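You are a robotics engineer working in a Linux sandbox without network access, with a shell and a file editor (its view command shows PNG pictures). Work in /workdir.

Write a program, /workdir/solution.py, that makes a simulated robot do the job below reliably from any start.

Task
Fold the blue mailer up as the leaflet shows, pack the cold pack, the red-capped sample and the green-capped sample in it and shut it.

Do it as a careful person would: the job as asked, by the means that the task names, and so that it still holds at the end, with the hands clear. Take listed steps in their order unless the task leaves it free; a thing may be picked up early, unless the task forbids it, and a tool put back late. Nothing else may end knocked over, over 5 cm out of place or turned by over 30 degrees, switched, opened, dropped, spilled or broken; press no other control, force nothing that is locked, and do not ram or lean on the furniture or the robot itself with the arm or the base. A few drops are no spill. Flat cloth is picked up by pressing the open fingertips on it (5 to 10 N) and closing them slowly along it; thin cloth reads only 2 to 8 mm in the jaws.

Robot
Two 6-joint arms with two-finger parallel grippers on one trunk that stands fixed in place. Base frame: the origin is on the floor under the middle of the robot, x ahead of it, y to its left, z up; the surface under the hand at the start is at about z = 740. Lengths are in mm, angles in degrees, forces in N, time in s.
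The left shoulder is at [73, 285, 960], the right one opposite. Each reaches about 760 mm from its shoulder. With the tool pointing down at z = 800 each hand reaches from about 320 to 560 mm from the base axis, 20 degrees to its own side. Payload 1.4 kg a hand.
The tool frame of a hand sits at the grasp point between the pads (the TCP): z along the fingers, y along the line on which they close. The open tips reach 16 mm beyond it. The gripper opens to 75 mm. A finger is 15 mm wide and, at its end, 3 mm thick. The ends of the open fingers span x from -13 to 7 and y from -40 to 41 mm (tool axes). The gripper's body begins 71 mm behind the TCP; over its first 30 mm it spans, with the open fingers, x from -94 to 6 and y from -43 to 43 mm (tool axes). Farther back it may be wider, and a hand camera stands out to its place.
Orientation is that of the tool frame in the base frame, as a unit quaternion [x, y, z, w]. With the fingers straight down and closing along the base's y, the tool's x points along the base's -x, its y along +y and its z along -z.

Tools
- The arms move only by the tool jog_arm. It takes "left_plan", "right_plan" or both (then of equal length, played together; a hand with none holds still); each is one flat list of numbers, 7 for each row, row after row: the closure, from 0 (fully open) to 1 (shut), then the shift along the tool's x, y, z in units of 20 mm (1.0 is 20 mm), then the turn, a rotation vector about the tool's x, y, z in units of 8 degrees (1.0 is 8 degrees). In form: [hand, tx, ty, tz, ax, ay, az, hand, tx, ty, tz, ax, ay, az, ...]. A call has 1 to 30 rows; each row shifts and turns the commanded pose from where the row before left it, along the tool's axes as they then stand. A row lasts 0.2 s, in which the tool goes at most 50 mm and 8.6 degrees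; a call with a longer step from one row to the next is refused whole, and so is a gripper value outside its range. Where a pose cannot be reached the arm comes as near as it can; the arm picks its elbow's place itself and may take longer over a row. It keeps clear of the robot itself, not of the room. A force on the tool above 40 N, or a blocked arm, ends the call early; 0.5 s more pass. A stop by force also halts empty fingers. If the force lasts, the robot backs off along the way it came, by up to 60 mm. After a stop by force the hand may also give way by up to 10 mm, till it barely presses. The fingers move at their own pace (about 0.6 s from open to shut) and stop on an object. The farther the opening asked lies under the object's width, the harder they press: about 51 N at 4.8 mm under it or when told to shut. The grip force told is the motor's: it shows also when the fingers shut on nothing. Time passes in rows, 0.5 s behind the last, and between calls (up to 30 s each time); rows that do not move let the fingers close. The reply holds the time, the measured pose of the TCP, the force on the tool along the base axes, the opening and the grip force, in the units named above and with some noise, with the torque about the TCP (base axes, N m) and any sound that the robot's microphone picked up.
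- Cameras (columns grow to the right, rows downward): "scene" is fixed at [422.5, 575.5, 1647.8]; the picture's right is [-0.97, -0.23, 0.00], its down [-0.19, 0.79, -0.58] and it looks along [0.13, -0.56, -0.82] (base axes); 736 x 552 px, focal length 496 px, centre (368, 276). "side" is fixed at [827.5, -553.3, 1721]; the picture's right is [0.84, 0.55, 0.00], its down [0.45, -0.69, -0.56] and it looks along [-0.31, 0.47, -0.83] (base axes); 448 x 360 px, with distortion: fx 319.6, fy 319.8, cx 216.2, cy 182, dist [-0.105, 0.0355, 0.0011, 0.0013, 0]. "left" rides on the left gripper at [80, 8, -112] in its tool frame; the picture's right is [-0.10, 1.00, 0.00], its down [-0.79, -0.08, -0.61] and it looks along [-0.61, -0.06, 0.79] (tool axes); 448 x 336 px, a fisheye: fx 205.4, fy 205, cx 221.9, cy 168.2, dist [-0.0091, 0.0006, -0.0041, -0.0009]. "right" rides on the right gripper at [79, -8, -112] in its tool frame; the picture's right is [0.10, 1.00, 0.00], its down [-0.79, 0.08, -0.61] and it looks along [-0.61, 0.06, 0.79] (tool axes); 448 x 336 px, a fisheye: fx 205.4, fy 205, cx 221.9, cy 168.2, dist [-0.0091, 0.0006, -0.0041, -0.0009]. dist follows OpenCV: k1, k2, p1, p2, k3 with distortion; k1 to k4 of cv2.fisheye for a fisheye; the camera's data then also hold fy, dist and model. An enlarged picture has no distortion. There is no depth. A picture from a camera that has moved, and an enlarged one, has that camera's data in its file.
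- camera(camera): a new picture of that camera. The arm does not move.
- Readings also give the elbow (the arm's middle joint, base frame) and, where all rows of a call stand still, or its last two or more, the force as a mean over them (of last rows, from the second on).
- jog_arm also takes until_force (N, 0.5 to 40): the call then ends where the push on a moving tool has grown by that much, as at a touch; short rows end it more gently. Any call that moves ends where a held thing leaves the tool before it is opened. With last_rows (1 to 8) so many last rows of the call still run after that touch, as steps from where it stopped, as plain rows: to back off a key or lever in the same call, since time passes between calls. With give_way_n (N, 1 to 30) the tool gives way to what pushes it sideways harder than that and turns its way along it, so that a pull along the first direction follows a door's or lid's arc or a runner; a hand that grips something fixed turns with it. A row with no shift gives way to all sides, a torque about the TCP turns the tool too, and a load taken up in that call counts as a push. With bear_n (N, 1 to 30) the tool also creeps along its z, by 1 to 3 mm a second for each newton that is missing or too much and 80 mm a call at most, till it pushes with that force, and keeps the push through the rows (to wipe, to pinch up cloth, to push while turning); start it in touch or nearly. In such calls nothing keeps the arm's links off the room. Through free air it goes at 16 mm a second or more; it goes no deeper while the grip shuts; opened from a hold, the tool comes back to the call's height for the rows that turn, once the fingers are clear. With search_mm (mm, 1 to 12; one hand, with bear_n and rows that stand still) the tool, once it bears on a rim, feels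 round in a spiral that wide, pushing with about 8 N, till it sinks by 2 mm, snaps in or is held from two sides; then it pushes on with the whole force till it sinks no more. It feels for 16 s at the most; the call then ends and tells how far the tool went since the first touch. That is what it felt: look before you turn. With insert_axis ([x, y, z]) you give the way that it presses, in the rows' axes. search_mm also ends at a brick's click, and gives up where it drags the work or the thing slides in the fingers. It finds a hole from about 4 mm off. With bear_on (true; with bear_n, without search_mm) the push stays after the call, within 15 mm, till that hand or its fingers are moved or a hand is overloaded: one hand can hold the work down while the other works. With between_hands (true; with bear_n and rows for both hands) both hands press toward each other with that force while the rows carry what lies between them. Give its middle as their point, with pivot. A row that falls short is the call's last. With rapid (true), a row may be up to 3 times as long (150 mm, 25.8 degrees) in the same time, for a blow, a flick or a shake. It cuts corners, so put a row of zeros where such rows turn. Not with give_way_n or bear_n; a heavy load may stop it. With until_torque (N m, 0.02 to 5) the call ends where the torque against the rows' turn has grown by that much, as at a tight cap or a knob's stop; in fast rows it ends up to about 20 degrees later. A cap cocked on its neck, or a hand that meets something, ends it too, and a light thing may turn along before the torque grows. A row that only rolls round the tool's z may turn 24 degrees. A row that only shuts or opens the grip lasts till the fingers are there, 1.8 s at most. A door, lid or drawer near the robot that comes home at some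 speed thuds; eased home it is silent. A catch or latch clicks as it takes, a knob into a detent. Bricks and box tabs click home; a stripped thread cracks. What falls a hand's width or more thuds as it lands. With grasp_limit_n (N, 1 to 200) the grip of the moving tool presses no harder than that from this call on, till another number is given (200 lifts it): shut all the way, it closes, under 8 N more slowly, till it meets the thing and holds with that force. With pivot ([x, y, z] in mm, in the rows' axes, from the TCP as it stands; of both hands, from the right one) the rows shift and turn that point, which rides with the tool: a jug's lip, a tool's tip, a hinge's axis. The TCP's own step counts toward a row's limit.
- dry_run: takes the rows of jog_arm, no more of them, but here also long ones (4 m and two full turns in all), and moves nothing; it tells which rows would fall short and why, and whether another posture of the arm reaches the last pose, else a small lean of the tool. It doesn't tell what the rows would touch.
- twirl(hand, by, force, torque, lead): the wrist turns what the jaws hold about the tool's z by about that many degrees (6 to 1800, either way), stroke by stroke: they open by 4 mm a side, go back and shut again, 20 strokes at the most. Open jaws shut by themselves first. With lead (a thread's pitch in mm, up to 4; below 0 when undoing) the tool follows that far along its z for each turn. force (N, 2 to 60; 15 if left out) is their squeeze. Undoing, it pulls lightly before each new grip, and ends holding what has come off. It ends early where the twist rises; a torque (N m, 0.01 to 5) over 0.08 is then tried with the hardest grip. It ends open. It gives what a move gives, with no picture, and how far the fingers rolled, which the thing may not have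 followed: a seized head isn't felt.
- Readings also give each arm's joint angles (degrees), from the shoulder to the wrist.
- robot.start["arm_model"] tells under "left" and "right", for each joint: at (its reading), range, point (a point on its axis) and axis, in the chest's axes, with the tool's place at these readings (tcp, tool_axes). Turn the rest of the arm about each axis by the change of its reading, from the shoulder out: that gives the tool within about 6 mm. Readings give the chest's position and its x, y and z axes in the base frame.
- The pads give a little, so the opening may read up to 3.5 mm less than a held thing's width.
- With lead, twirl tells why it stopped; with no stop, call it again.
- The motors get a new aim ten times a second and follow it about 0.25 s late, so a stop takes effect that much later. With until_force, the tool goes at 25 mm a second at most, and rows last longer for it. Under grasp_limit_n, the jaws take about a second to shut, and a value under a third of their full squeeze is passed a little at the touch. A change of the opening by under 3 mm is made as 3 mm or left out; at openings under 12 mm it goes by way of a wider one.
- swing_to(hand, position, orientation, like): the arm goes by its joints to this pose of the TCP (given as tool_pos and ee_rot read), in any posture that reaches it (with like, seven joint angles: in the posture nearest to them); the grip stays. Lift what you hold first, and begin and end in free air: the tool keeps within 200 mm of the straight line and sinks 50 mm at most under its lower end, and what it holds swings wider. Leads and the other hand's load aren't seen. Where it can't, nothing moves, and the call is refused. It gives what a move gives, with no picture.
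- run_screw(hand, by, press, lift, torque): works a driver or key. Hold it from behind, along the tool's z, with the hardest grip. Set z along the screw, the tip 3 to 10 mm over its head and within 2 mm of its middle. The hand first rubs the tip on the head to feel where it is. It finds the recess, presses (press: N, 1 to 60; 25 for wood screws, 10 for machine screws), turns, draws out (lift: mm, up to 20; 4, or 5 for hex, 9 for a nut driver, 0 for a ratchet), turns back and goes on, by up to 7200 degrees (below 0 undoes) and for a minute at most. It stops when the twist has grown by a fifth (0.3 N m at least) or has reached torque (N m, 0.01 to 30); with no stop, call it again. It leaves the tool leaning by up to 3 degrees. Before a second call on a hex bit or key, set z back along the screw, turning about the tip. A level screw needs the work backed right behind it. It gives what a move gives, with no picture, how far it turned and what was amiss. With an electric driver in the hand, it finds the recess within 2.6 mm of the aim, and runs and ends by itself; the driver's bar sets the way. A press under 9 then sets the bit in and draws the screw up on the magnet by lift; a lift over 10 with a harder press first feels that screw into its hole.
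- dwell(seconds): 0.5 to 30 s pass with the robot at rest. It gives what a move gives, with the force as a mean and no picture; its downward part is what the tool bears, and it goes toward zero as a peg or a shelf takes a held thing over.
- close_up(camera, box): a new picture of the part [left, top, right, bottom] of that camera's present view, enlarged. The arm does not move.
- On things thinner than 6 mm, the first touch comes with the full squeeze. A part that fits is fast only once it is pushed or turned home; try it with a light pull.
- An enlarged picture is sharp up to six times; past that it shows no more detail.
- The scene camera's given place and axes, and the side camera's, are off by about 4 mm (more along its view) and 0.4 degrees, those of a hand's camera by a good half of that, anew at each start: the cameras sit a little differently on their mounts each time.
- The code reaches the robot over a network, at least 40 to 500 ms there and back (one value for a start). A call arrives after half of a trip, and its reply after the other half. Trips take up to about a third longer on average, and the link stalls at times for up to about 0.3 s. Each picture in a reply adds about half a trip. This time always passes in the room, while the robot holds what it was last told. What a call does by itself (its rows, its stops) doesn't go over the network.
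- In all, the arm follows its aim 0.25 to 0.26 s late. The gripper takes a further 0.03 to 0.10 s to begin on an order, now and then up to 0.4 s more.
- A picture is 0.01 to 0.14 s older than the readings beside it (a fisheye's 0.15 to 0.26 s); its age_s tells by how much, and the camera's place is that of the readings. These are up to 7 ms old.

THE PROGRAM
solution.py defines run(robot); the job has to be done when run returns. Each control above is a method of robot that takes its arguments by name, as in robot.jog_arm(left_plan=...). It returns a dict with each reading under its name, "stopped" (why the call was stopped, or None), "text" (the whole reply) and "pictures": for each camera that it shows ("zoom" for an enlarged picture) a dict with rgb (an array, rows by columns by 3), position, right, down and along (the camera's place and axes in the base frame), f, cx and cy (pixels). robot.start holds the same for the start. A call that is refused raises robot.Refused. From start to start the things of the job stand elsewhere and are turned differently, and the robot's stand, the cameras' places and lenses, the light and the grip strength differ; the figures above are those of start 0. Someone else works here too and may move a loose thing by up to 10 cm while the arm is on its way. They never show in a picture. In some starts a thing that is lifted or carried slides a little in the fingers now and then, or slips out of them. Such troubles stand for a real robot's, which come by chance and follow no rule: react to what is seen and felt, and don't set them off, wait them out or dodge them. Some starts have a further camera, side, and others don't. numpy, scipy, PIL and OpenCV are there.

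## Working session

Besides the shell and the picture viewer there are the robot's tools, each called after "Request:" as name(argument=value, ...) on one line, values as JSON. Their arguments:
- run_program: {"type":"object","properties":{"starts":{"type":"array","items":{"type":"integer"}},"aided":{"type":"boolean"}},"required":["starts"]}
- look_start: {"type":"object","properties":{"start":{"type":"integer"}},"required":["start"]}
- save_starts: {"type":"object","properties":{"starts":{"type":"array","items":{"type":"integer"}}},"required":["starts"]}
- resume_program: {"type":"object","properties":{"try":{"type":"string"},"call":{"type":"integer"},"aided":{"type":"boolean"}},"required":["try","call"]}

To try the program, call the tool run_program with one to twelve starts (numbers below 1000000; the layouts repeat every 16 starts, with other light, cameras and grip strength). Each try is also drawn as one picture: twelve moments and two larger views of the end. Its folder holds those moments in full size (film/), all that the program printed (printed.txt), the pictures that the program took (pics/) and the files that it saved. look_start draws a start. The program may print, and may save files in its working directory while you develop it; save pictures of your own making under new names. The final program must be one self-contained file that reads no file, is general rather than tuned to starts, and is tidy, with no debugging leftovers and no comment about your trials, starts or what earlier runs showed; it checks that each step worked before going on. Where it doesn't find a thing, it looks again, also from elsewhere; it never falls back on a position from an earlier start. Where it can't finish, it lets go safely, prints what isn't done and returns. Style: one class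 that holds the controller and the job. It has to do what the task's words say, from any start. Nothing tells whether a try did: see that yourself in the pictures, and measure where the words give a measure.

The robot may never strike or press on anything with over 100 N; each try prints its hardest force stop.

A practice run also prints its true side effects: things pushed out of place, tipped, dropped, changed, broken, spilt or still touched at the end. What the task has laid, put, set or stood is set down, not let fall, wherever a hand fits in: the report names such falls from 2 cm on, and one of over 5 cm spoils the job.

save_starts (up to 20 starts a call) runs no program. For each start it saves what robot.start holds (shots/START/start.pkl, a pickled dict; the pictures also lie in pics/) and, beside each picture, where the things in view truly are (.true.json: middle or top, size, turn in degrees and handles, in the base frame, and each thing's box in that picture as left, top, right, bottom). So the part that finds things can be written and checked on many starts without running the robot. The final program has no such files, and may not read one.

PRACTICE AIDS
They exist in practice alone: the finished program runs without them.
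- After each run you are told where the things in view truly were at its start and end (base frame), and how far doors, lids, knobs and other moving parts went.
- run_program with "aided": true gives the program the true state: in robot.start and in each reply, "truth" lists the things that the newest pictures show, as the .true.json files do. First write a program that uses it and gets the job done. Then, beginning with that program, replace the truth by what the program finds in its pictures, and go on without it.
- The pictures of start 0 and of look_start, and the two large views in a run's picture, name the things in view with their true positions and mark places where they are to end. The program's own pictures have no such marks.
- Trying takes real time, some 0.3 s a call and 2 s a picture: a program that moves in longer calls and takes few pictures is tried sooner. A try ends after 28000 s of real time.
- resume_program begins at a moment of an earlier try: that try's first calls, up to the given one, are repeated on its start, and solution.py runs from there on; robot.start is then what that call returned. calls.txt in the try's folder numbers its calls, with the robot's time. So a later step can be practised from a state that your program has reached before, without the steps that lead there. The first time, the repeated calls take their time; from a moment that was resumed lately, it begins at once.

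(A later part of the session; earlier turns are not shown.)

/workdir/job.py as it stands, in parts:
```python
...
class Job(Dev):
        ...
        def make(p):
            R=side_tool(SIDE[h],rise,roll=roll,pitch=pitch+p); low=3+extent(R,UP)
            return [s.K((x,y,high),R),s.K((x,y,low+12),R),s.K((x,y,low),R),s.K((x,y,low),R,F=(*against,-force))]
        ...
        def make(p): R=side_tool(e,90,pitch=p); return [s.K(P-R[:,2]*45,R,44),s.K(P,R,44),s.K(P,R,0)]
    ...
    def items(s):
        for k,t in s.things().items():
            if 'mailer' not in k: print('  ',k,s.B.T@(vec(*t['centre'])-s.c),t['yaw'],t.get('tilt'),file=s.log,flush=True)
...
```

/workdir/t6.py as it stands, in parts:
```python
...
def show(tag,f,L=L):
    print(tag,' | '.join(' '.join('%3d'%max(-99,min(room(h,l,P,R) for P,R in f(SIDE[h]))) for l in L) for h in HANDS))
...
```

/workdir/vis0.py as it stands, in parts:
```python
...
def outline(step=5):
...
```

```bash
cd /workdir; mkdir -p src old; cat > src/a_geometry.py <<'E'
"""Fold the blue mailer, pack the cold pack and both samples in it, and shut it.

Lengths are in mm, angles in degrees, forces in N and torques in N mm. The box frame has its origin on the table under
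the middle of the mailer's floor, x toward the lid, y to the left and z up. The arms are soft, so each aim carries the
wrench that the hand is to exert there, and the command is set beyond the aim by as much as that wrench bends the arm.
"""
import re
from collections import namedtuple
from functools import lru_cache

import cv2
import numpy as np
from numpy.linalg import norm
from scipy.optimize import least_squares
from scipy.spatial import cKDTree
from scipy.spatial.transform import Rotation

HANDS = ("left", "right")
SIDE = {"left": 1, "right": -1}
OTHER = {"left": "right", "right": "left"}
TABLE = 740.0
Aim = namedtuple("Aim", "tip axes gap wrench", defaults=(0, np.zeros(6)))


def vec(*values):
    return np.array(values, float)


def unit(v):
    return v / (norm(v, axis=-1, keepdims=True) + 1e-12)


def dot(a, b):
    return np.sum(a * b, -1)


def cos(degrees):
    return np.cos(np.radians(degrees))


def sin(degrees):
    return np.sin(np.radians(degrees))


def turn(v):
    """Rotation matrix of a rotation vector in degrees."""
    return cv2.Rodrigues(np.radians(v))[0]


def turn_of(R):
    """Rotation vector, in degrees, of a matrix or a stack of them."""
    return np.degrees(Rotation.from_matrix(R).as_rotvec())


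def about(axis, degrees):
    """Rotation, or a stack of them, about a coordinate axis."""
    i, j = (axis + 1) % 3, (axis + 2) % 3
    R = np.zeros(np.shape(degrees) + (3, 3))
    R[..., axis, axis] = 1
    R[..., i, i] = R[..., j, j] = cos(degrees)
    R[..., j, i], R[..., i, j] = sin(degrees), -sin(degrees)
    return R


def apply(R, v):
    return (R @ np.asarray(v, float)[..., None])[..., 0]


X, Y, Z = 0, 1, 2
AHEAD, LEFT, UP = np.eye(3)
DOWN = np.diag([-1.0, 1.0, -1.0])
TIP = vec(0, 0, 16)

# The arm with its upper arm upright and its forearm and tool pointing ahead.
JOINT_AXES = (Z, Y, Y, Y, Z, X)
LINKS = vec([20, 0, 41], [0, 0, 264], [245, 0, 60], [74, 0, 0], [35.3, 0, 0], [131, 0, -44])
FLANGE = vec([0, 0, 1], [0, 1, 0], [-1, 0, 0])
LOW, HIGH = vec(-148, -88, -88, -88, -88, -118), vec(148, 118, 85, 88, 88, 118)
STIFFNESS = np.radians(vec(80, 80, 80, 10, 10, 10) * 1000)
# An arm's errors: joint offsets, shift and turn of its base, shift and turn of its camera, wrist sag and backlash.
USUAL_ERRORS = np.r_[np.zeros(18), .6, .18, .05, .08]
ERROR_SPREAD = np.r_[[3] * 6, [6] * 3, [1] * 3, [4] * 3, [.3] * 3, .4, .06, .04, .04]
BACKLASH = [19, 20, 20, 21, 21, 21]
USUAL_FRICTION = vec(.22, .9, .55, .5, .5, .45)
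# The hand's corners must stay ahead of the trunk's beam or above it.
BEAM_FRONT, BEAM_TOP = 186, 892
CORNERS = vec([0, 0, 0], [82, 0, -130], *[[x, y, -90] for x in (-94, 6) for y in (-43, 43)])


def forward(hand, q):
    """Nominal tool place and axes at joint angles (or a stack of them), with each joint's place and axis."""
    p, R, joints = vec(60, 300 * SIDE[hand], 919) + 0 * q[..., :3], np.eye(3), []
    for i, axis in enumerate(JOINT_AXES):
        R = R @ about(axis, q[..., i])
        joints.append((p, R[..., axis]))
        p = p + R @ LINKS[i]
    return p, R @ FLANGE, joints


def inverse(hand, p, R):
    """Nominal joint angles of a tool pose (or a stack of them), and by how many degrees they keep within reach."""
    wrist = p - apply(R, (44, 0, 166.3)) - (60, 300 * SIDE[hand], 960)
    yaw = np.degrees(np.arctan2(wrist[..., 1], wrist[..., 0]))
    M = about(Z, -yaw) @ R @ FLANGE.T
    pitch = (np.degrees(np.arctan2(-M[..., 2, 0], M[..., 0, 0])) + 115) % 360 - 115
    sway = np.degrees(np.arcsin(np.clip(M[..., 1, 0], -1, 1)))
    roll = np.degrees(np.arctan2(-M[..., 1, 2], M[..., 1, 1]))
    out, up = norm(wrist[..., :2], axis=-1) - 20 - 74 * cos(pitch), wrist[..., 2] + 74 * sin(pitch)
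    upper, fore = norm(LINKS[1]), norm(LINKS[2])
    stretch = (out ** 2 + up ** 2 - upper ** 2 - fore ** 2) / (2 * upper * fore)
    bend = np.degrees(np.arccos(np.clip(stretch, -1, 1)))
    shoulder = np.degrees(np.arctan2(out, up) - np.arctan2(fore * sin(bend), upper + fore * cos(bend)))
    elbow = bend - np.degrees(np.arctan2(LINKS[2, 0], LINKS[2, 2]))
    q = np.stack([yaw, shoulder, elbow, pitch - shoulder - elbow, sway, roll], -1)
    room = np.minimum(np.minimum(q - LOW, HIGH - q).min(-1), bend - 12 - 500 * np.maximum(stretch - 1, 0))
    return q, room


def levers(hand, q):
    """Torque at each joint for each unit of force and torque at the fingertips."""
    p, R, joints = forward(hand, q)
    tip = p + apply(R, TIP)
    return np.stack([np.concatenate([np.cross(axis, tip - place), axis], -1) for place, axis in joints], -2)


def sag(hand, q):
    """How the gripper's weight loads the wrist's joints."""
    p, R, joints = forward(hand, q)
    weight, load = p + apply(R, (-40, 0, -90)), np.zeros(q.shape)
    for i in (3, 4):
        load[..., i] = dot(np.cross(weight - joints[i][0], -UP), joints[i][1]) / 150
    return load


def tool(along, camera):
    """Tool axes with the fingers along one direction and the camera toward another."""
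    z = unit(vec(*along))
    x = unit(vec(*camera) - z * (vec(*camera) @ z))
    return np.array([x, np.cross(z, x), z]).T


def side_tool(side, rise, roll=0, pitch=0):
    """Tool axes that come in from one side at this rise; roll turns the camera inward, pitch points the fingers ahead."""
    return about(Y, -pitch) @ about(X, -side * (90 - rise)) @ about(Z, side * roll) @ DOWN


def extent(R, direction):
    """How far the shut fingertips stand out from their middle in a direction."""
    return 5.75 * abs(R[:, 0] @ direction) + 2 * abs(R[:, 1] @ direction)


@lru_cache(None)
def hand_balls(hand, gap):
    """The gripper as balls (x, y, z, radius) in tool axes, from the fingertips."""
    balls = [(x, y, -90, 13) for x in np.linspace(-84, -4, 6) for y in np.linspace(-33, 33, 5)]
    balls += [(-44, 0, z, 30) for z in range(-116, -190, -18)]
    balls += [(x, 8 * SIDE[hand], -130, 7) for x in range(-10, 70, 10)] + [(82, 8 * SIDE[hand], -130, 17)]
    for back in (1, 7, 14, 22, 31, 41, 51, 61, 70):
        blade, half = np.interp(back, (0, 51, 61, 68), (-5.5, -52, -70, -95)), np.interp(back, (0, 29, 71), (1.5, 3, 11.5))
        for x in np.linspace(blade + half, 6 - half, 2 + int(-blade / 11)):
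            balls += [(x, finger * (gap / 2 + half), -back, half) for finger in (1, -1)]
    return np.array(balls)


# The blank as it lies flat: each panel's parent, its crease (a point and the axis) and its outline, counterclockwise.
PANELS = {
    "floor": (None, None, None, [(-61.5, -98.3), (61.5, -98.3), (61.5, 98.3), (-61.5, 98.3)]),
    "front": ("floor", (-61.5, 0), (0, 1), [(-61.5, 95.6), (-134.4, 95.6), (-134.4, 11), (-126.6, 7.8), (-123.4, 0),
                                            (-126.6, -7.8), (-134.4, -11), (-134.4, -95.6), (-61.5, -95.6)]),
    "back": ("floor", (61.5, 0), (0, -1), [(61.5, -95.6), (134.5, -95.6), (134.5, 95.6), (61.5, 95.6)]),
    "lid": ("back", (134.5, 0), (0, -1), [(134.5, -88), (255.5, -88), (255.5, 88), (134.5, 88)]),
    "tuck": ("lid", (255.5, 0), (0, -1), [(255.5, -83.6), (300, -83.6), (316, -77), (322.4, -61), (322.4, 61), (316, 77),
                                          (300, 83.6), (255.5, 83.6)]),
    **{(name, side): (parent if parent in ("floor", "front", "back", "lid") else (parent, side), (0, y * side), (side, 0),
                      [(u, v * side) for u, v in outline[::side]])
       for side in (1, -1) for name, parent, y, outline in (
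           ("front ear", "front", 95, [(-65, 95), (-69, 152.4), (-116, 152.4), (-130.4, 127.6), (-132.8, 95)]),
           ("back ear", "back", 95, [(132.8, 95), (130.4, 127.6), (116, 152.4), (69, 152.4), (65, 95)]),
           ("wing", "lid", 88, [(248.8, 88), (226.8, 152.4), (189.6, 152.4), (167, 135.6), (151, 119.6), (142, 105.6),
                                (138.4, 88)]),
           ("outer", "floor", 98.3, [(62.8, 98.3), (62.8, 171.3), (-62.8, 171.3), (-62.8, 98.3)]),
           ("top", "outer", 171.3, [(60, 171.3), (60, 178), (-60, 178), (-60, 171.3)]),
           ("inner", "top", 178, [(59, 178), (56, 250), (44, 250), (44, 253), (21, 253), (21, 250), (-21, 250), (-21, 253),
                                  (-44, 253), (-44, 250), (-56, 250), (-59, 178)]))}}
NAMES = list(PANELS)
CHART_CORNER = vec(-140, -260)


def lie(panel, folds):
    """Rotation and shift that take a panel's middle plane from the flat blank to its place in the box frame."""
    parent, point, axis, _ = PANELS[panel]
    if parent is None:
        return np.eye(3), vec(0, 0, 1.5)
    R, shift = lie(parent, folds)
    Q, point = turn(vec(*axis, 0) * folds.get(panel, 0)), vec(*point, 0)
    return R @ Q, shift + R @ (point - Q @ point)


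def folded(folds):
    """The rotations and the shifts of all panels."""
    return tuple(map(np.array, zip(*(lie(panel, folds) for panel in NAMES))))


def crease(stiffness, angle, rest=0):
    """Torque that holds a crease at an angle."""
    return stiffness * max(0, min(angle - rest, .38 * angle + 3.5))


def chart():
    """A map of the flat blank, in millimetres, of the panel that each point belongs to."""
    owner = np.full((520, 470), -1, np.int16)
    for k, panel in enumerate(NAMES):
        cv2.fillPoly(owner, [np.round((PANELS[panel][3] - CHART_CORNER - .5) * 8).astype(np.int32)], k, shift=3)
    return owner


CHART = chart()


def owner(points):
    cell = np.clip(points[..., :2] - CHART_CORNER, 0, (469, 519)).astype(int)
    return CHART[cell[..., 1], cell[..., 0]]


def rims(spacing=7):
    """Points along all outlines: their panels, places, outward directions, and whether the card is cut there."""
    found = []
    for k, panel in enumerate(NAMES):
        corners = [vec(*corner, 0) for corner in PANELS[panel][3]]
        joined = [i for i, name in enumerate(NAMES) if name == PANELS[panel][0] or PANELS[name][0] == panel]
        for a, b in zip(corners, corners[1:] + corners[:1]):
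            count, out = round(norm(b - a) / spacing), unit(np.cross(b - a, UP))
            for i in range(count):
                point = a + (b - a) * (i + .5) / count
                found.append((k, point, out, owner(point + 2 * out) not in joined))
    return tuple(map(np.array, zip(*found)))


RIM_PANEL, RIM_POINT, RIM_OUT, RIM_CUT = rims()
FACE_POINT = np.array([p for p in np.mgrid[-131:322:9, -247:250:9, 0:1].reshape(3, -1).T if owner(p) >= 0], float)
FACE_PANEL = owner(FACE_POINT)


def first_hit(eye, points, turns, shifts):
    """Where the rays from an eye to points first meet a panel, as a share of the way there; infinite if nowhere."""
    start, way = np.einsum("kji,kj->ki", turns, eye - shifts)[:, None], (points - eye) @ turns
    share = -start[..., 2] / (way[..., 2] + 1e-9)
    met = (owner(start + share[..., None] * way) == np.arange(len(NAMES))[:, None]) & (share > 0)
    return np.where(met, share, np.inf).min(0)


def project(lens, seen):
    """Pixels of points given in a camera's axes."""
    if lens.get("model") == "fisheye":
        radius = norm(seen[..., :2], axis=-1) + 1e-9
        angle = np.minimum(np.arctan2(radius, seen[..., 2]), 1.6)
        scale = angle * np.polyval([*lens["dist"][::-1], 1], angle ** 2) / radius
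    else:
        scale = 1 / np.maximum(seen[..., 2], 1)
    return seen[..., :2] * scale[..., None] * (lens["f"], lens.get("fy", lens["f"])) + (lens["cx"] - .5, lens["cy"] - .5)


def sample(image, pixels):
    """An image's values at rows of pixels; zero outside it."""
    return cv2.remap(image, pixels.astype(np.float32), None, cv2.INTER_LINEAR)


E
cat > src/b_arms.py <<'E'
class Mailer:
    """The controller of both arms, the tracker of the mailer, and the job."""

    def __init__(self, robot):
        self.robot, self.now, self.sounds = robot, robot.start, ""
        self.errors = {hand: USUAL_ERRORS.copy() for hand in HANDS}
        self.friction = {hand: USUAL_FRICTION.copy() for hand in HANDS}
        self.droop = {hand: np.zeros(6) for hand in HANDS}
        self.command, self.wanted, self.slip, self.goal, self.mount = {}, {}, {}, {}, {}
        self.centre, self.yaw, self.folds = vec(400, 0, TABLE), 0.0, dict.fromkeys(NAMES[1:], 0.0)
        self.near = self.far = self.carrier = None
        self.packed = {}
        for hand in HANDS:
            self.settle(hand, 75)
            (p, R), picture = self.reading(hand), robot.start["pictures"][hand]
            self.mount[hand] = (R.T @ (picture["position"] - p) - TIP,
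                                R.T @ np.array([picture[axis] for axis in ("right", "down", "along")]).T)

    # The arms

    def reading(self, hand):
        return vec(*self.now[hand + "_tool_pos"]), Rotation.from_quat(self.now[hand + "_ee_rot"]).as_matrix()

    def angles(self, hand):
        return inverse(hand, *self.reading(hand))[0]

    def opening(self, hand):
        return self.now[hand + "_finger_gap"]

    def model(self, hand, q, slip, errors=None):
        """Where the fingertips and the tool's axes truly are at joint readings q, reached in the directions of slip."""
        e = self.errors[hand] if errors is None else errors
        p, R, _ = forward(hand, q + e[:6] + e[18] * sag(hand, q) - slip * e[BACKLASH])
        Q, middle = turn(e[9:12]), vec(400, 0, TABLE)
        return apply(Q, p + apply(R, TIP) - middle) + middle + e[6:9], Q @ R

    def pose(self, hand):
        return self.model(hand, self.angles(hand), self.slip[hand])

    def solve(self, hand, aims):
        """Joint readings that put a hand at aims, and the room that they leave to its limits and to the trunk."""
        tips, axes, e = np.array([aim.tip for aim in aims]), np.array([aim.axes for aim in aims]), self.errors[hand]
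        Q, middle = turn(e[9:12]), vec(400, 0, TABLE)
        q, room = inverse(hand, (tips - apply(axes, TIP) - middle - e[6:9]) @ Q + middle, Q.T @ axes)
        q = q - e[:6] - e[18] * sag(hand, q)
        p, R, _ = forward(hand, q)
        corners = p[:, None] + (CORNERS + TIP) @ R.transpose(0, 2, 1)
        beam = np.maximum(corners[..., 0] - BEAM_FRONT, corners[..., 2] - BEAM_TOP).min(1)
        return q, np.min([room + 8, inverse(hand, p, R)[1], beam / 2], 0)

    def room(self, hand, *aims):
        return self.solve(hand, aims)[1].min()

    def settle(self, hand, gap):
        """Take the measured pose for the commanded one, as the robot does after a stop."""
        self.command[hand], self.wanted[hand], self.slip[hand] = self.reading(hand), self.angles(hand), np.zeros(6)
        self.goal[hand] = Aim(*self.pose(hand), gap)

    def spaced(self, speed, paths):
        """Paths of aims cut into equally many steps, each short enough for one row."""
        last, steps = self.goal, {hand: [] for hand in paths}
        for k in range(max(map(len, paths.values()))):
            ahead = {hand: path[min(k, len(path) - 1)] for hand, path in paths.items()}
            swing = {hand: turn_of(last[hand].axes.T @ ahead[hand].axes) for hand in paths}
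            count = max(int(np.ceil(max(norm(ahead[hand].tip - last[hand].tip) / (speed * .2), .5,
                                        norm(ahead[hand].wrench[:3] - last[hand].wrench[:3]) / 2.5,
                                        norm(swing[hand]) / min(6, speed / 5)) - 1e-6)) for hand in paths)
            for hand in paths:
                a, b = last[hand], ahead[hand]
                steps[hand] += [Aim(a.tip + (b.tip - a.tip) * t, a.axes @ turn(swing[hand] * t), a.gap + (b.gap - a.gap) * t,
                                    a.wrench + (b.wrench - a.wrench) * t) for t in np.arange(1, count + 1) / count]
            last = ahead
        return steps

    def rows(self, hand, aims):
        """One row for each aim, allowing for the wrench and the joints' friction, each with the state that it leaves."""
        q, room = self.solve(hand, aims)
        if room.min() < 1:
            raise RuntimeError(f"the {hand} hand cannot reach {aims[room.argmin()].tip.round()}")
        q = q + apply(levers(hand, q), [aim.wrench for aim in aims]) / STIFFNESS
        wanted, slip, (p, R), rows = self.wanted[hand], self.slip[hand], self.command[hand], []
        for angles, aim in zip(q, aims):
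            slip, wanted = np.clip(slip + (angles - wanted) / .15, -1, 1), angles
            beyond = slip * (self.friction[hand] + self.errors[hand][BACKLASH]) + self.droop[hand]
            place, axes, _ = forward(hand, np.clip(angles + beyond, LOW, HIGH))
            shift, swing = R.T @ (place - p), turn_of(R.T @ axes)
            shift, swing = unit(shift) * min(norm(shift), 49), unit(swing) * min(norm(swing), 8.5)
            p, R = p + R @ shift, R @ turn(swing)
            rows.append(([1 - aim.gap / 75, *shift / 20, *swing / 8], (wanted, slip, (p, R), aim)))
        return rows

    def move(self, speed, paths, grip=None, stops=2):
        """Take hands through their paths of aims; after a stop, go on from where they are."""
        steps = self.spaced(speed, paths)
        plans = {hand: self.rows(hand, aims) for hand, aims in steps.items()}
        count = len(next(iter(plans.values())))
        size = int(np.ceil(count / np.ceil(count / 30)))
        for first in range(0, count, size):
            part = {hand: rows[first:first + size] for hand, rows in plans.items()}
            call = {hand + "_plan": [float(x) for row, _ in rows for x in row] for hand, rows in part.items()}
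            self.now = self.robot.jog_arm(**call, **({"grasp_limit_n": grip} if grip else {}))
            self.sounds += "".join(re.findall("heard:.*", self.now["text"]))
            if self.now["stopped"]:
                row = re.search(r"row (\d+)", self.now["stopped"])
                done = min(count - 1, first + (int(row[1]) - 1 if row else 0))
                rest = {hand: steps[hand][done:] if hand in steps else [self.goal[hand]] for hand in HANDS}
                for hand in HANDS:
                    self.settle(hand, rest[hand][0].gap)
                if not stops:
                    raise RuntimeError("the arms were " + self.now["stopped"])
                return self.move(speed, rest, grip, stops - 1)
            for hand, rows in part.items():
                self.wanted[hand], self.slip[hand], self.command[hand], self.goal[hand] = rows[-1][1]

    def go(self, hand, speed, *aims, grip=None):
        self.move(speed, {hand: aims}, grip)

    def braced(self, hand, speed, *aims):
        """Move one hand while the other, which holds the box down, takes up its push."""
        held = self.goal[OTHER[hand]]
        self.move(speed, {hand: aims, OTHER[hand]: [held._replace(wrench=np.r_[-.8 * aim.wrench[:2], held.wrench[2:]])
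                                                    for aim in aims]})

    def press_to(self, hand, aim, direction):
        """Push harder or softer along a direction until the fingertips are at the aim."""
        direction = self.axes @ direction
        for _ in range(3):
            short = (aim.tip - self.pose(hand)[0]) @ direction
            if abs(short) < 1:
                break
            lever = levers(hand, self.angles(hand))[:, :3] @ direction
            more = np.clip(short / np.radians(lever @ (lever / STIFFNESS)), -2, 2)
            aim = aim._replace(wrench=aim.wrench + np.r_[direction * more, 0, 0, 0])
            self.braced(hand, 60, aim)

    def wait(self, seconds):
        self.now = self.robot.dwell(seconds=seconds)
        self.sounds += "".join(re.findall("heard:.*", self.now["text"]))

    def pinch(self, hand, aim, grip=30):
        """Shut the fingers at an aim, and tell whether there is card between them."""
        self.go(hand, 40, aim, grip=grip)
        self.wait(.6)
        return .8 < self.opening(hand) < 7

    # Aims and routes

    @property
    def axes(self):
        return about(Z, self.yaw)

    def at(self, place, axes, gap=0, force=(0, 0, 0), torque=(0, 0, 0), finger=0):
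        """An aim given in the box frame; with finger 1 or -1 the place is that of one fingertip."""
        offset = axes[:, 1] * finger * gap / 2
        wrench = np.r_[self.axes @ force, self.axes @ (torque + np.cross(offset, force))]
        return Aim(self.centre + self.axes @ (place - offset), self.axes @ axes, gap, wrench)

    def shifted(self, hand, shift=(0, 0, 0), back=0, gap=None):
        """A hand's present aim without its wrench, shifted in the box's axes and drawn back along the fingers."""
        tip, axes, present, _ = self.goal[hand]
        return Aim(tip + self.axes @ shift - axes[:, 2] * back, axes, present if gap is None else gap)

    def eased(self, hand, aim):
        """An aim, with the fingers leaning away from the shoulder as far as it takes to reach it."""
        axis = unit(np.cross(aim.tip - vec(60, 300 * SIDE[hand], 0), UP))
        aims = [aim._replace(axes=turn(axis * lean) @ aim.axes) for lean in range(0, 60, 3)]
        return aims[np.argmax(np.minimum(self.solve(hand, aims)[1], 6))]

    def easiest(self, hand, make, choices):
        """The first choice whose aims are well within reach, or else the one that leaves the most room."""
        return max(choices, key=lambda choice: min(12, self.room(hand, *make(choice))))

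    def balls(self, hand, aims, arm=True):
        """The gripper, and the arm, at each of some aims as balls: their middles and radii."""
        local = [hand_balls(hand, 3 * round(aim.gap / 3)) for aim in aims]
        middles, radii = np.array([aim.tip + ball[:, :3] @ aim.axes.T for aim, ball in zip(aims, local)]), local[0][:, 3]
        if arm:
            joints = [place[:, None] for place, _ in forward(hand, self.solve(hand, aims)[0])[2][1:5]]
            share = np.linspace(0, 1, 9)[:, None]
            middles = np.concatenate([middles, *(a + (b - a) * share for a, b in zip(joints, joints[1:]))], 1)
            radii = np.r_[radii, [40] * 27]
        return middles, radii

    def clearance(self, hand, aims):
        """How far a hand at each of some aims keeps from the box and the table, and a third as far from the other arm."""
        turns, shifts = folded(self.folds)
        card = self.centre + (apply(turns[FACE_PANEL], FACE_POINT) + shifts[FACE_PANEL]) @ self.axes.T
        middles, radii = self.balls(hand, aims)
        (others,), other_radii = self.balls(OTHER[hand], [self.goal[OTHER[hand]]])
        gaps = [cKDTree(card).query(middles)[0] - 3 - radii, middles[..., 2] - TABLE - radii]
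        for group in (other_radii < 20, other_radii >= 20):
            apart, nearest = cKDTree(others[group]).query(middles)
            gaps.append((apart - other_radii[group][nearest] - radii) / 3)
        return np.min(gaps, (0, 2))

    def leg(self, hand, a, b):
        """Aims from a to b with the joints turning evenly, and the fingertips on a straight line where that is in reach."""
        p, q = self.solve(hand, (a, b))[0]
        shares = np.linspace(0, 1, 2 + int(max(abs(q - p).max() / 6, norm(b.tip - a.tip) / 25)))[1:-1]
        curved = [Aim(*self.model(hand, p + (q - p) * t, np.zeros(6)), a.gap + (b.gap - a.gap) * t) for t in shares] + [b]
        straight = [aim._replace(tip=a.tip + (b.tip - a.tip) * t) for t, aim in zip(shares, curved)] + [b]
        return straight if self.room(hand, *straight) > 2 else curved

    def travel(self, hand, aim, speed=250, margin=18):
        """Go through free air to an aim, by the first of several routes that keeps clear of everything."""
        start, best = self.shifted(hand), (-np.inf, None)
        ends = np.minimum(self.clearance(hand, (start, aim)) - 3, margin)
        for height, out in ((0, 0), (70, 0), (110, 0), (150, 0), (150, 70), (190, 0), (110, 150), (190, 150), (240, 80), (300, 0)):
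            over = [self.eased(hand, end._replace(tip=end.tip + (0, out * SIDE[hand], max(0, TABLE + height - end.tip[2]))))
                    for end in (start, aim)]
            for stops in ([start, *over, aim], [start, over[1], aim], [start, over[0], aim])[:3 if height else 1]:
                route = [step for a, b in zip(stops, stops[1:]) if norm(b.tip - a.tip) > 1 or b is aim
                         for step in self.leg(hand, a, b)]
                tips = np.array([step.tip for step in route])
                needed = np.minimum(*(least + norm(tips - end.tip, axis=1) / 6 for least, end in zip(ends, (start, aim))))
                spare = min((self.clearance(hand, route) - np.minimum(needed, margin)).min(), 50 * (self.room(hand, *route) - 2))
                best = max(best, (spare, route), key=lambda pair: pair[0])
                if spare >= 0:
                    return self.go(hand, speed, *route)
        if best[0] < -12:
            raise RuntimeError(f"the {hand} hand finds no free way to {aim.tip.round()}")
        self.go(hand, speed / 2, *best[1])

    def park(self, hand):
        """Put a hand out of the way, from where its camera overlooks the box."""
        side = SIDE[hand]
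        tip = vec(self.centre[0] - 40, self.centre[1] + 290 * side, TABLE + 140)
        self.travel(hand, self.eased(hand, Aim(tip, side_tool(side, 75, roll=-50, pitch=10), self.goal[hand].gap)))

E
cat > src/c_eyes.py <<'E'
    # Seeing the mailer

    def camera_pose(self, hand, tip, axes, errors=None):
        e, (place, frame) = self.errors[hand] if errors is None else errors, self.mount[hand]
        return tip + apply(axes, place + e[12:15]), axes @ turn(e[15:18]) @ frame

    def view(self, hand):
        """A picture from a hand's camera, with its true pose, its blue parts, and the parts that the arms leave free."""
        picture = self.robot.camera(camera=hand)["pictures"][hand]
        eye, frame = self.camera_pose(hand, *self.pose(hand))
        colour = cv2.GaussianBlur(picture["rgb"].astype(np.float32), (0, 0), .6)
        free = np.zeros(colour.shape[:2], np.float32)
        cv2.circle(free, (round(picture["cx"]), round(picture["cy"])), round(picture["f"] * 1.04), 1, -1)
        for arm in HANDS:
            (middles,), radii = self.balls(arm, [Aim(*self.pose(arm), self.opening(arm))], arm != hand)
            seen = (middles - eye) @ frame
            sizes = picture["f"] * (radii + (4 if arm == hand else 7)) / norm(seen, axis=1)
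            for pixel, size in zip(project(picture, seen)[seen[:, 2] > 15], sizes[seen[:, 2] > 15]):
                cv2.circle(free, tuple(pixel.round().astype(int).tolist()), round(size), 0, -1)
        blueness = np.log((colour[..., 2] + 5) / (colour[..., 0] + 5))
        return dict(lens=picture, eye=eye, frame=frame, colour=colour, red=colour[..., 0].copy(), free=free,
                    blue=np.clip((blueness - .12) / .25, 0, 1), slack=1 + norm(self.goal[hand].wrench[:3]) / 4)

    def showing(self, view, folds):
        """The rim points that a view should show: which, where on the card, at what pixels, facing which way in the
        picture, and whether as a pale cut edge before other card rather than as the outline against the table."""
        turns, shifts = folded(folds)
        eye, frame = (view["eye"] - self.centre) @ self.axes, self.axes.T @ view["frame"]
        R = turns[RIM_PANEL]
        point, out, normal = apply(R, RIM_POINT) + shifts[RIM_PANEL], apply(R, RIM_OUT), R[..., 2]
        distance, ray = norm(point - eye, axis=1), unit(point - eye)
        across = unit(np.cross(np.cross(out, normal), ray))
        across *= np.sign(dot(across, out))[:, None]
        lift, step = 1.5 * np.sign(dot(normal, across)), across * (4 * distance / view["lens"]["f"])[:, None]
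        corner = point + normal * lift[:, None]
        own, inside, outside = (first_hit(eye, p, turns, shifts) for p in (point - 2 * out, corner - 3 * across - step, corner + step))
        line = np.isfinite(outside)
        shown = (own > 1 - 2.5 / distance) & np.isfinite(inside) & (~line | RIM_CUT & (dot(out, ray) < -.3))
        lift[line] = 0
        pixel, along, beyond = (project(view["lens"], (point + normal * lift[:, None] + way - eye) @ frame)
                                for way in (0, np.cross(out, normal), across))
        facing = unit((along - pixel)[:, ::-1] * (1, -1))
        facing *= np.sign(dot(facing, beyond - pixel))[:, None]
        shown &= sample(view["free"], pixel[None])[0] > .9
        return RIM_PANEL[shown], (RIM_POINT + UP * lift[:, None])[shown], pixel[shown], facing[shown], line[shown]

    @staticmethod
    def strengths(view, pixel, facing, line, width):
        """How strongly the picture shows each expected rim at offsets across it, and these offsets."""
        offsets = np.arange(-width - 4, width + 4.1, .5)
        if not len(pixel):
            return np.zeros((0, len(offsets) - 16)), offsets[8:-8]
        strip = pixel[:, None] + offsets[:, None] * facing[:, None]
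        red, blue, free = (sample(view[name], strip) for name in ("red", "blue", "free"))

        def moved(values, pixels):
            return values[:, 8 + int(2 * pixels):len(offsets) - 8 + int(2 * pixels)]

        step = (moved(red, .5) - moved(red, -.5)) / (moved(red, 3) + 10) * (1 - moved(blue, 3))
        step *= moved(red, 3) > 1.5 * moved(red, -4)
        ridge = (moved(red, 0) - np.maximum(moved(red, -3), moved(red, 3))) / (moved(red, 0) + 10) * moved(blue, 4) * .6
        return np.where(line[:, None], ridge, step) * moved(blue, -4) * moved(free, 0), offsets[8:-8]

    def support(self, views, folds, width=1.5):
        """For each panel, how many of its rim points the views bear out, and how many they should show."""
        found, expected = np.zeros(len(NAMES)), np.zeros(len(NAMES))
        for view in views:
            panel, _, pixel, facing, line = self.showing(view, folds)
            strength = self.strengths(view, pixel, facing, line, width)[0].max(1)
            found += np.bincount(panel, np.clip(strength / .12, 0, 1), len(NAMES))
            expected += np.bincount(panel, minlength=len(NAMES))
        return found, expected

    def fit(self, views, widths, spread, roam=15):
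        """Fit the box's place, the folds named in spread, and each camera's small errors to the rims in the views."""
        names, count = list(spread), 3 + len(spread)
        scale = np.r_[roam, roam, roam / 3, [spread[name] for name in names],
                      *(view["slack"] * vec(1, 1, 1, .25, .25, .25) for view in views)]
        x, start = np.zeros(len(scale)), (self.centre, self.yaw, dict(self.folds), [(v["eye"], v["frame"]) for v in views])

        def assume(values):
            self.centre, self.yaw = start[0] + (*values[:2], 0), start[1] + values[2]
            self.folds = {**start[2], **{name: start[2][name] + values[3 + i] for i, name in enumerate(names)}}
            for view, (eye, frame), error in zip(views, start[3], values[count:].reshape(-1, 6)):
                view["eye"], view["frame"] = eye + error[:3], turn(error[3:]) @ frame

        def misses(values):
            assume(values)
            turns, shifts = folded(self.folds)
            parts = []
            for view, (panel, point, target, facing) in zip(views, matches):
                place = self.centre + (apply(turns[panel], point) + shifts[panel]) @ self.axes.T
                parts.append(dot(target - project(view["lens"], (place - view["eye"]) @ view["frame"]), facing))
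            return np.concatenate(parts)

        for width in widths:
            matches = []
            for view in views:
                panel, point, pixel, facing, line = self.showing(view, self.folds)
                strength, offsets = self.strengths(view, pixel, facing, line, width)
                peak = offsets[np.argmax(strength * (1 - .4 * abs(offsets) / width), 1)]
                weight = np.maximum(strength, 1e-6) ** 2 * (abs(offsets - peak[:, None]) < 1.6)
                target, good = pixel + facing * (weight @ offsets / weight.sum(1))[:, None], strength.max(1) > .07
                matches.append((panel[good], point[good], target[good], facing[good]))
            miss = misses(x)
            slopes = np.array([(miss - misses(x + nudge)) / .02 for nudge in np.eye(len(x)) * .02]).T
            for _ in range(3):
                miss = misses(x)
                weighted = slopes.T / (1 + (miss / (.3 + width / 4)) ** 2) ** 2 / (1 + width / 4)
                x = x + np.linalg.solve(weighted @ slopes + np.diag(scale ** -2.), weighted @ miss - x / scale ** 2)
            assume(x)

    def search(self, views, reach, turning):
        """Put the box where, within a reach and a turn of where it was, the most of it falls on blue in the views."""
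        turns, shifts = folded(self.folds)
        card = (apply(turns[FACE_PANEL], FACE_POINT) + shifts[FACE_PANEL])[::9]
        for reach, turning in ((reach, turning), (reach / 7, turning / 3)):
            steps = np.linspace(-reach, reach, 21)
            centres, best = self.centre + np.array([(x, y, 0) for x in steps for y in steps]), (-np.inf,)
            for yaw in self.yaw + np.linspace(-turning, turning, 9):
                places = centres[:, None] + card @ about(Z, yaw).T
                score = sum(sample((view["blue"] - .6) * view["free"], project(view["lens"], (places - view["eye"]) @ view["frame"]))
                            for view in views).sum(1)
                best = max(best, (score.max(), tuple(centres[score.argmax()]), yaw))
            self.centre, self.yaw = vec(*best[1]), best[2]

    def look(self, unsure=None):
        """Find the box's place and folds anew with both hands' cameras; unsure gives the ranges of folds that are open."""
        unsure, views = unsure or {}, [self.view(hand) for hand in HANDS]
        return self.track(views, unsure)

    def track(self, views, unsure):
        self.fit(views, (12, 6, 3), {})
        return True

    def calibrate(self):
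        """Find the flat blank, and learn each arm's errors and friction from views of it in many postures."""
        self.search([self.view(hand) for hand in HANDS], 220, 24)
        for hand in sorted(HANDS, key=lambda hand: -abs(self.goal[hand].tip[1])):
            self.park(hand)
        views, lags = {hand: [] for hand in HANDS}, {hand: [] for hand in HANDS}
        for hand in HANDS:
            side = SIDE[hand]
            for x, y, z, rise, roll, pitch in POSTURES:
                def posture(more):
                    return [self.at((x + more, y * side, z), side_tool(side, rise, roll, pitch + more / 2), 75)]

                aim, = posture(self.easiest(hand, posture, range(0, 80, 16)))
                if self.room(hand, aim) < 5:
                    continue
                self.travel(hand, aim)
                lags[hand].append((self.slip[hand], inverse(hand, *self.command[hand])[0] - self.angles(hand)))
                view = {**self.view(hand), "slack": 20}
                self.fit([view], (30, 30, 22, 14, 8, 4, 3, 3)[3 * (len(views[hand]) > 3):], {}, roam=.01)
                found, expected = (counts.sum() for counts in self.support([view], self.folds))
                if found > max(50, .55 * expected):
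                    views[hand].append((self.angles(hand), self.slip[hand], (view["eye"] - self.centre) @ self.axes,
                                        self.axes.T @ view["frame"]))
                    if len(views[hand]) in (1, 4):
                        self.learn_errors(views)
            if len(views[hand]) < 7:
                raise RuntimeError(f"the {hand} camera does not find the flat mailer")
            self.learn_errors(views)
            slips, lag = map(np.array, zip(*lags[hand]))
            for joint, usual in enumerate(USUAL_FRICTION):
                terms = np.r_[np.c_[slips[:, joint], np.ones(len(slips))], np.eye(2)]
                self.friction[hand][joint], self.droop[hand][joint] = np.linalg.lstsq(terms, np.r_[lag[:, joint], usual, 0], rcond=None)[0]
            self.park(hand)

    def learn_errors(self, views):
        """Fit both arms' errors and the blank's place to the cameras' poses as seen from the blank."""
        data = {hand: tuple(map(np.array, zip(*found))) for hand, found in views.items() if found}

        def misses(x):
            axes, parts = about(Z, x[2]), [(x[3:].reshape(2, -1) - USUAL_ERRORS) / ERROR_SPREAD]
            for hand, errors in zip(HANDS, x[3:].reshape(2, -1)):
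                if hand in data:
                    q, slip, eyes, frames = data[hand]
                    eye, frame = self.camera_pose(hand, *self.model(hand, q, slip, errors), errors)
                    swing = turn_of(axes @ frames @ frame.transpose(0, 2, 1))
                    shift = eyes @ axes.T + (*x[:2], TABLE) - eye + np.cross(np.radians(swing), frame[..., 2] * 150)
                    parts += [shift / .6, swing / .15]
            return np.concatenate([part.ravel() for part in parts])

        x = least_squares(misses, np.r_[self.centre[:2], self.yaw, *self.errors.values()], loss="soft_l1", f_scale=2,
                          x_scale=np.r_[5, 5, 1, ERROR_SPREAD, ERROR_SPREAD], ftol=1e-5, max_nfev=40).x
        self.centre, self.yaw, self.errors = vec(*x[:2], TABLE), x[2], dict(zip(HANDS, x[3:].reshape(2, -1)))
        for hand in HANDS:
            self.goal[hand] = Aim(*self.model(hand, self.wanted[hand], np.zeros(6)), self.goal[hand].gap)

E
python3 - <<'E'
t=open('/workdir/src/a_geometry.py').read()
t=t.replace('''

def forward(hand, q):''','''
# Postures from which a hand views the flat blank: place in the box frame (y toward its own side), rise, roll and pitch.
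POSTURES = ((-40, 130, 130, 85, -20, 10), (-90, 170, 80, 60, 0, 10), (-70, 40, 100, 80, 0, 0), (-110, 30, 110, 65, -80, 10),
            (10, 90, 120, 85, 35, 10), (-80, 90, 100, 90, 0, 30), (20, 230, 90, 80, -50, 15), (-60, 40, 170, 70, -70, 30),
            (0, -10, 100, 70, 15, 5), (50, 150, 90, 60, -25, 0), (-80, 150, 150, 50, 0, 20), (-10, 290, 100, 90, -70, 20))


def forward(hand, q):''',1)
open('/workdir/src/a_geometry.py','w').write(t)
E
```

```text
(no output)
```

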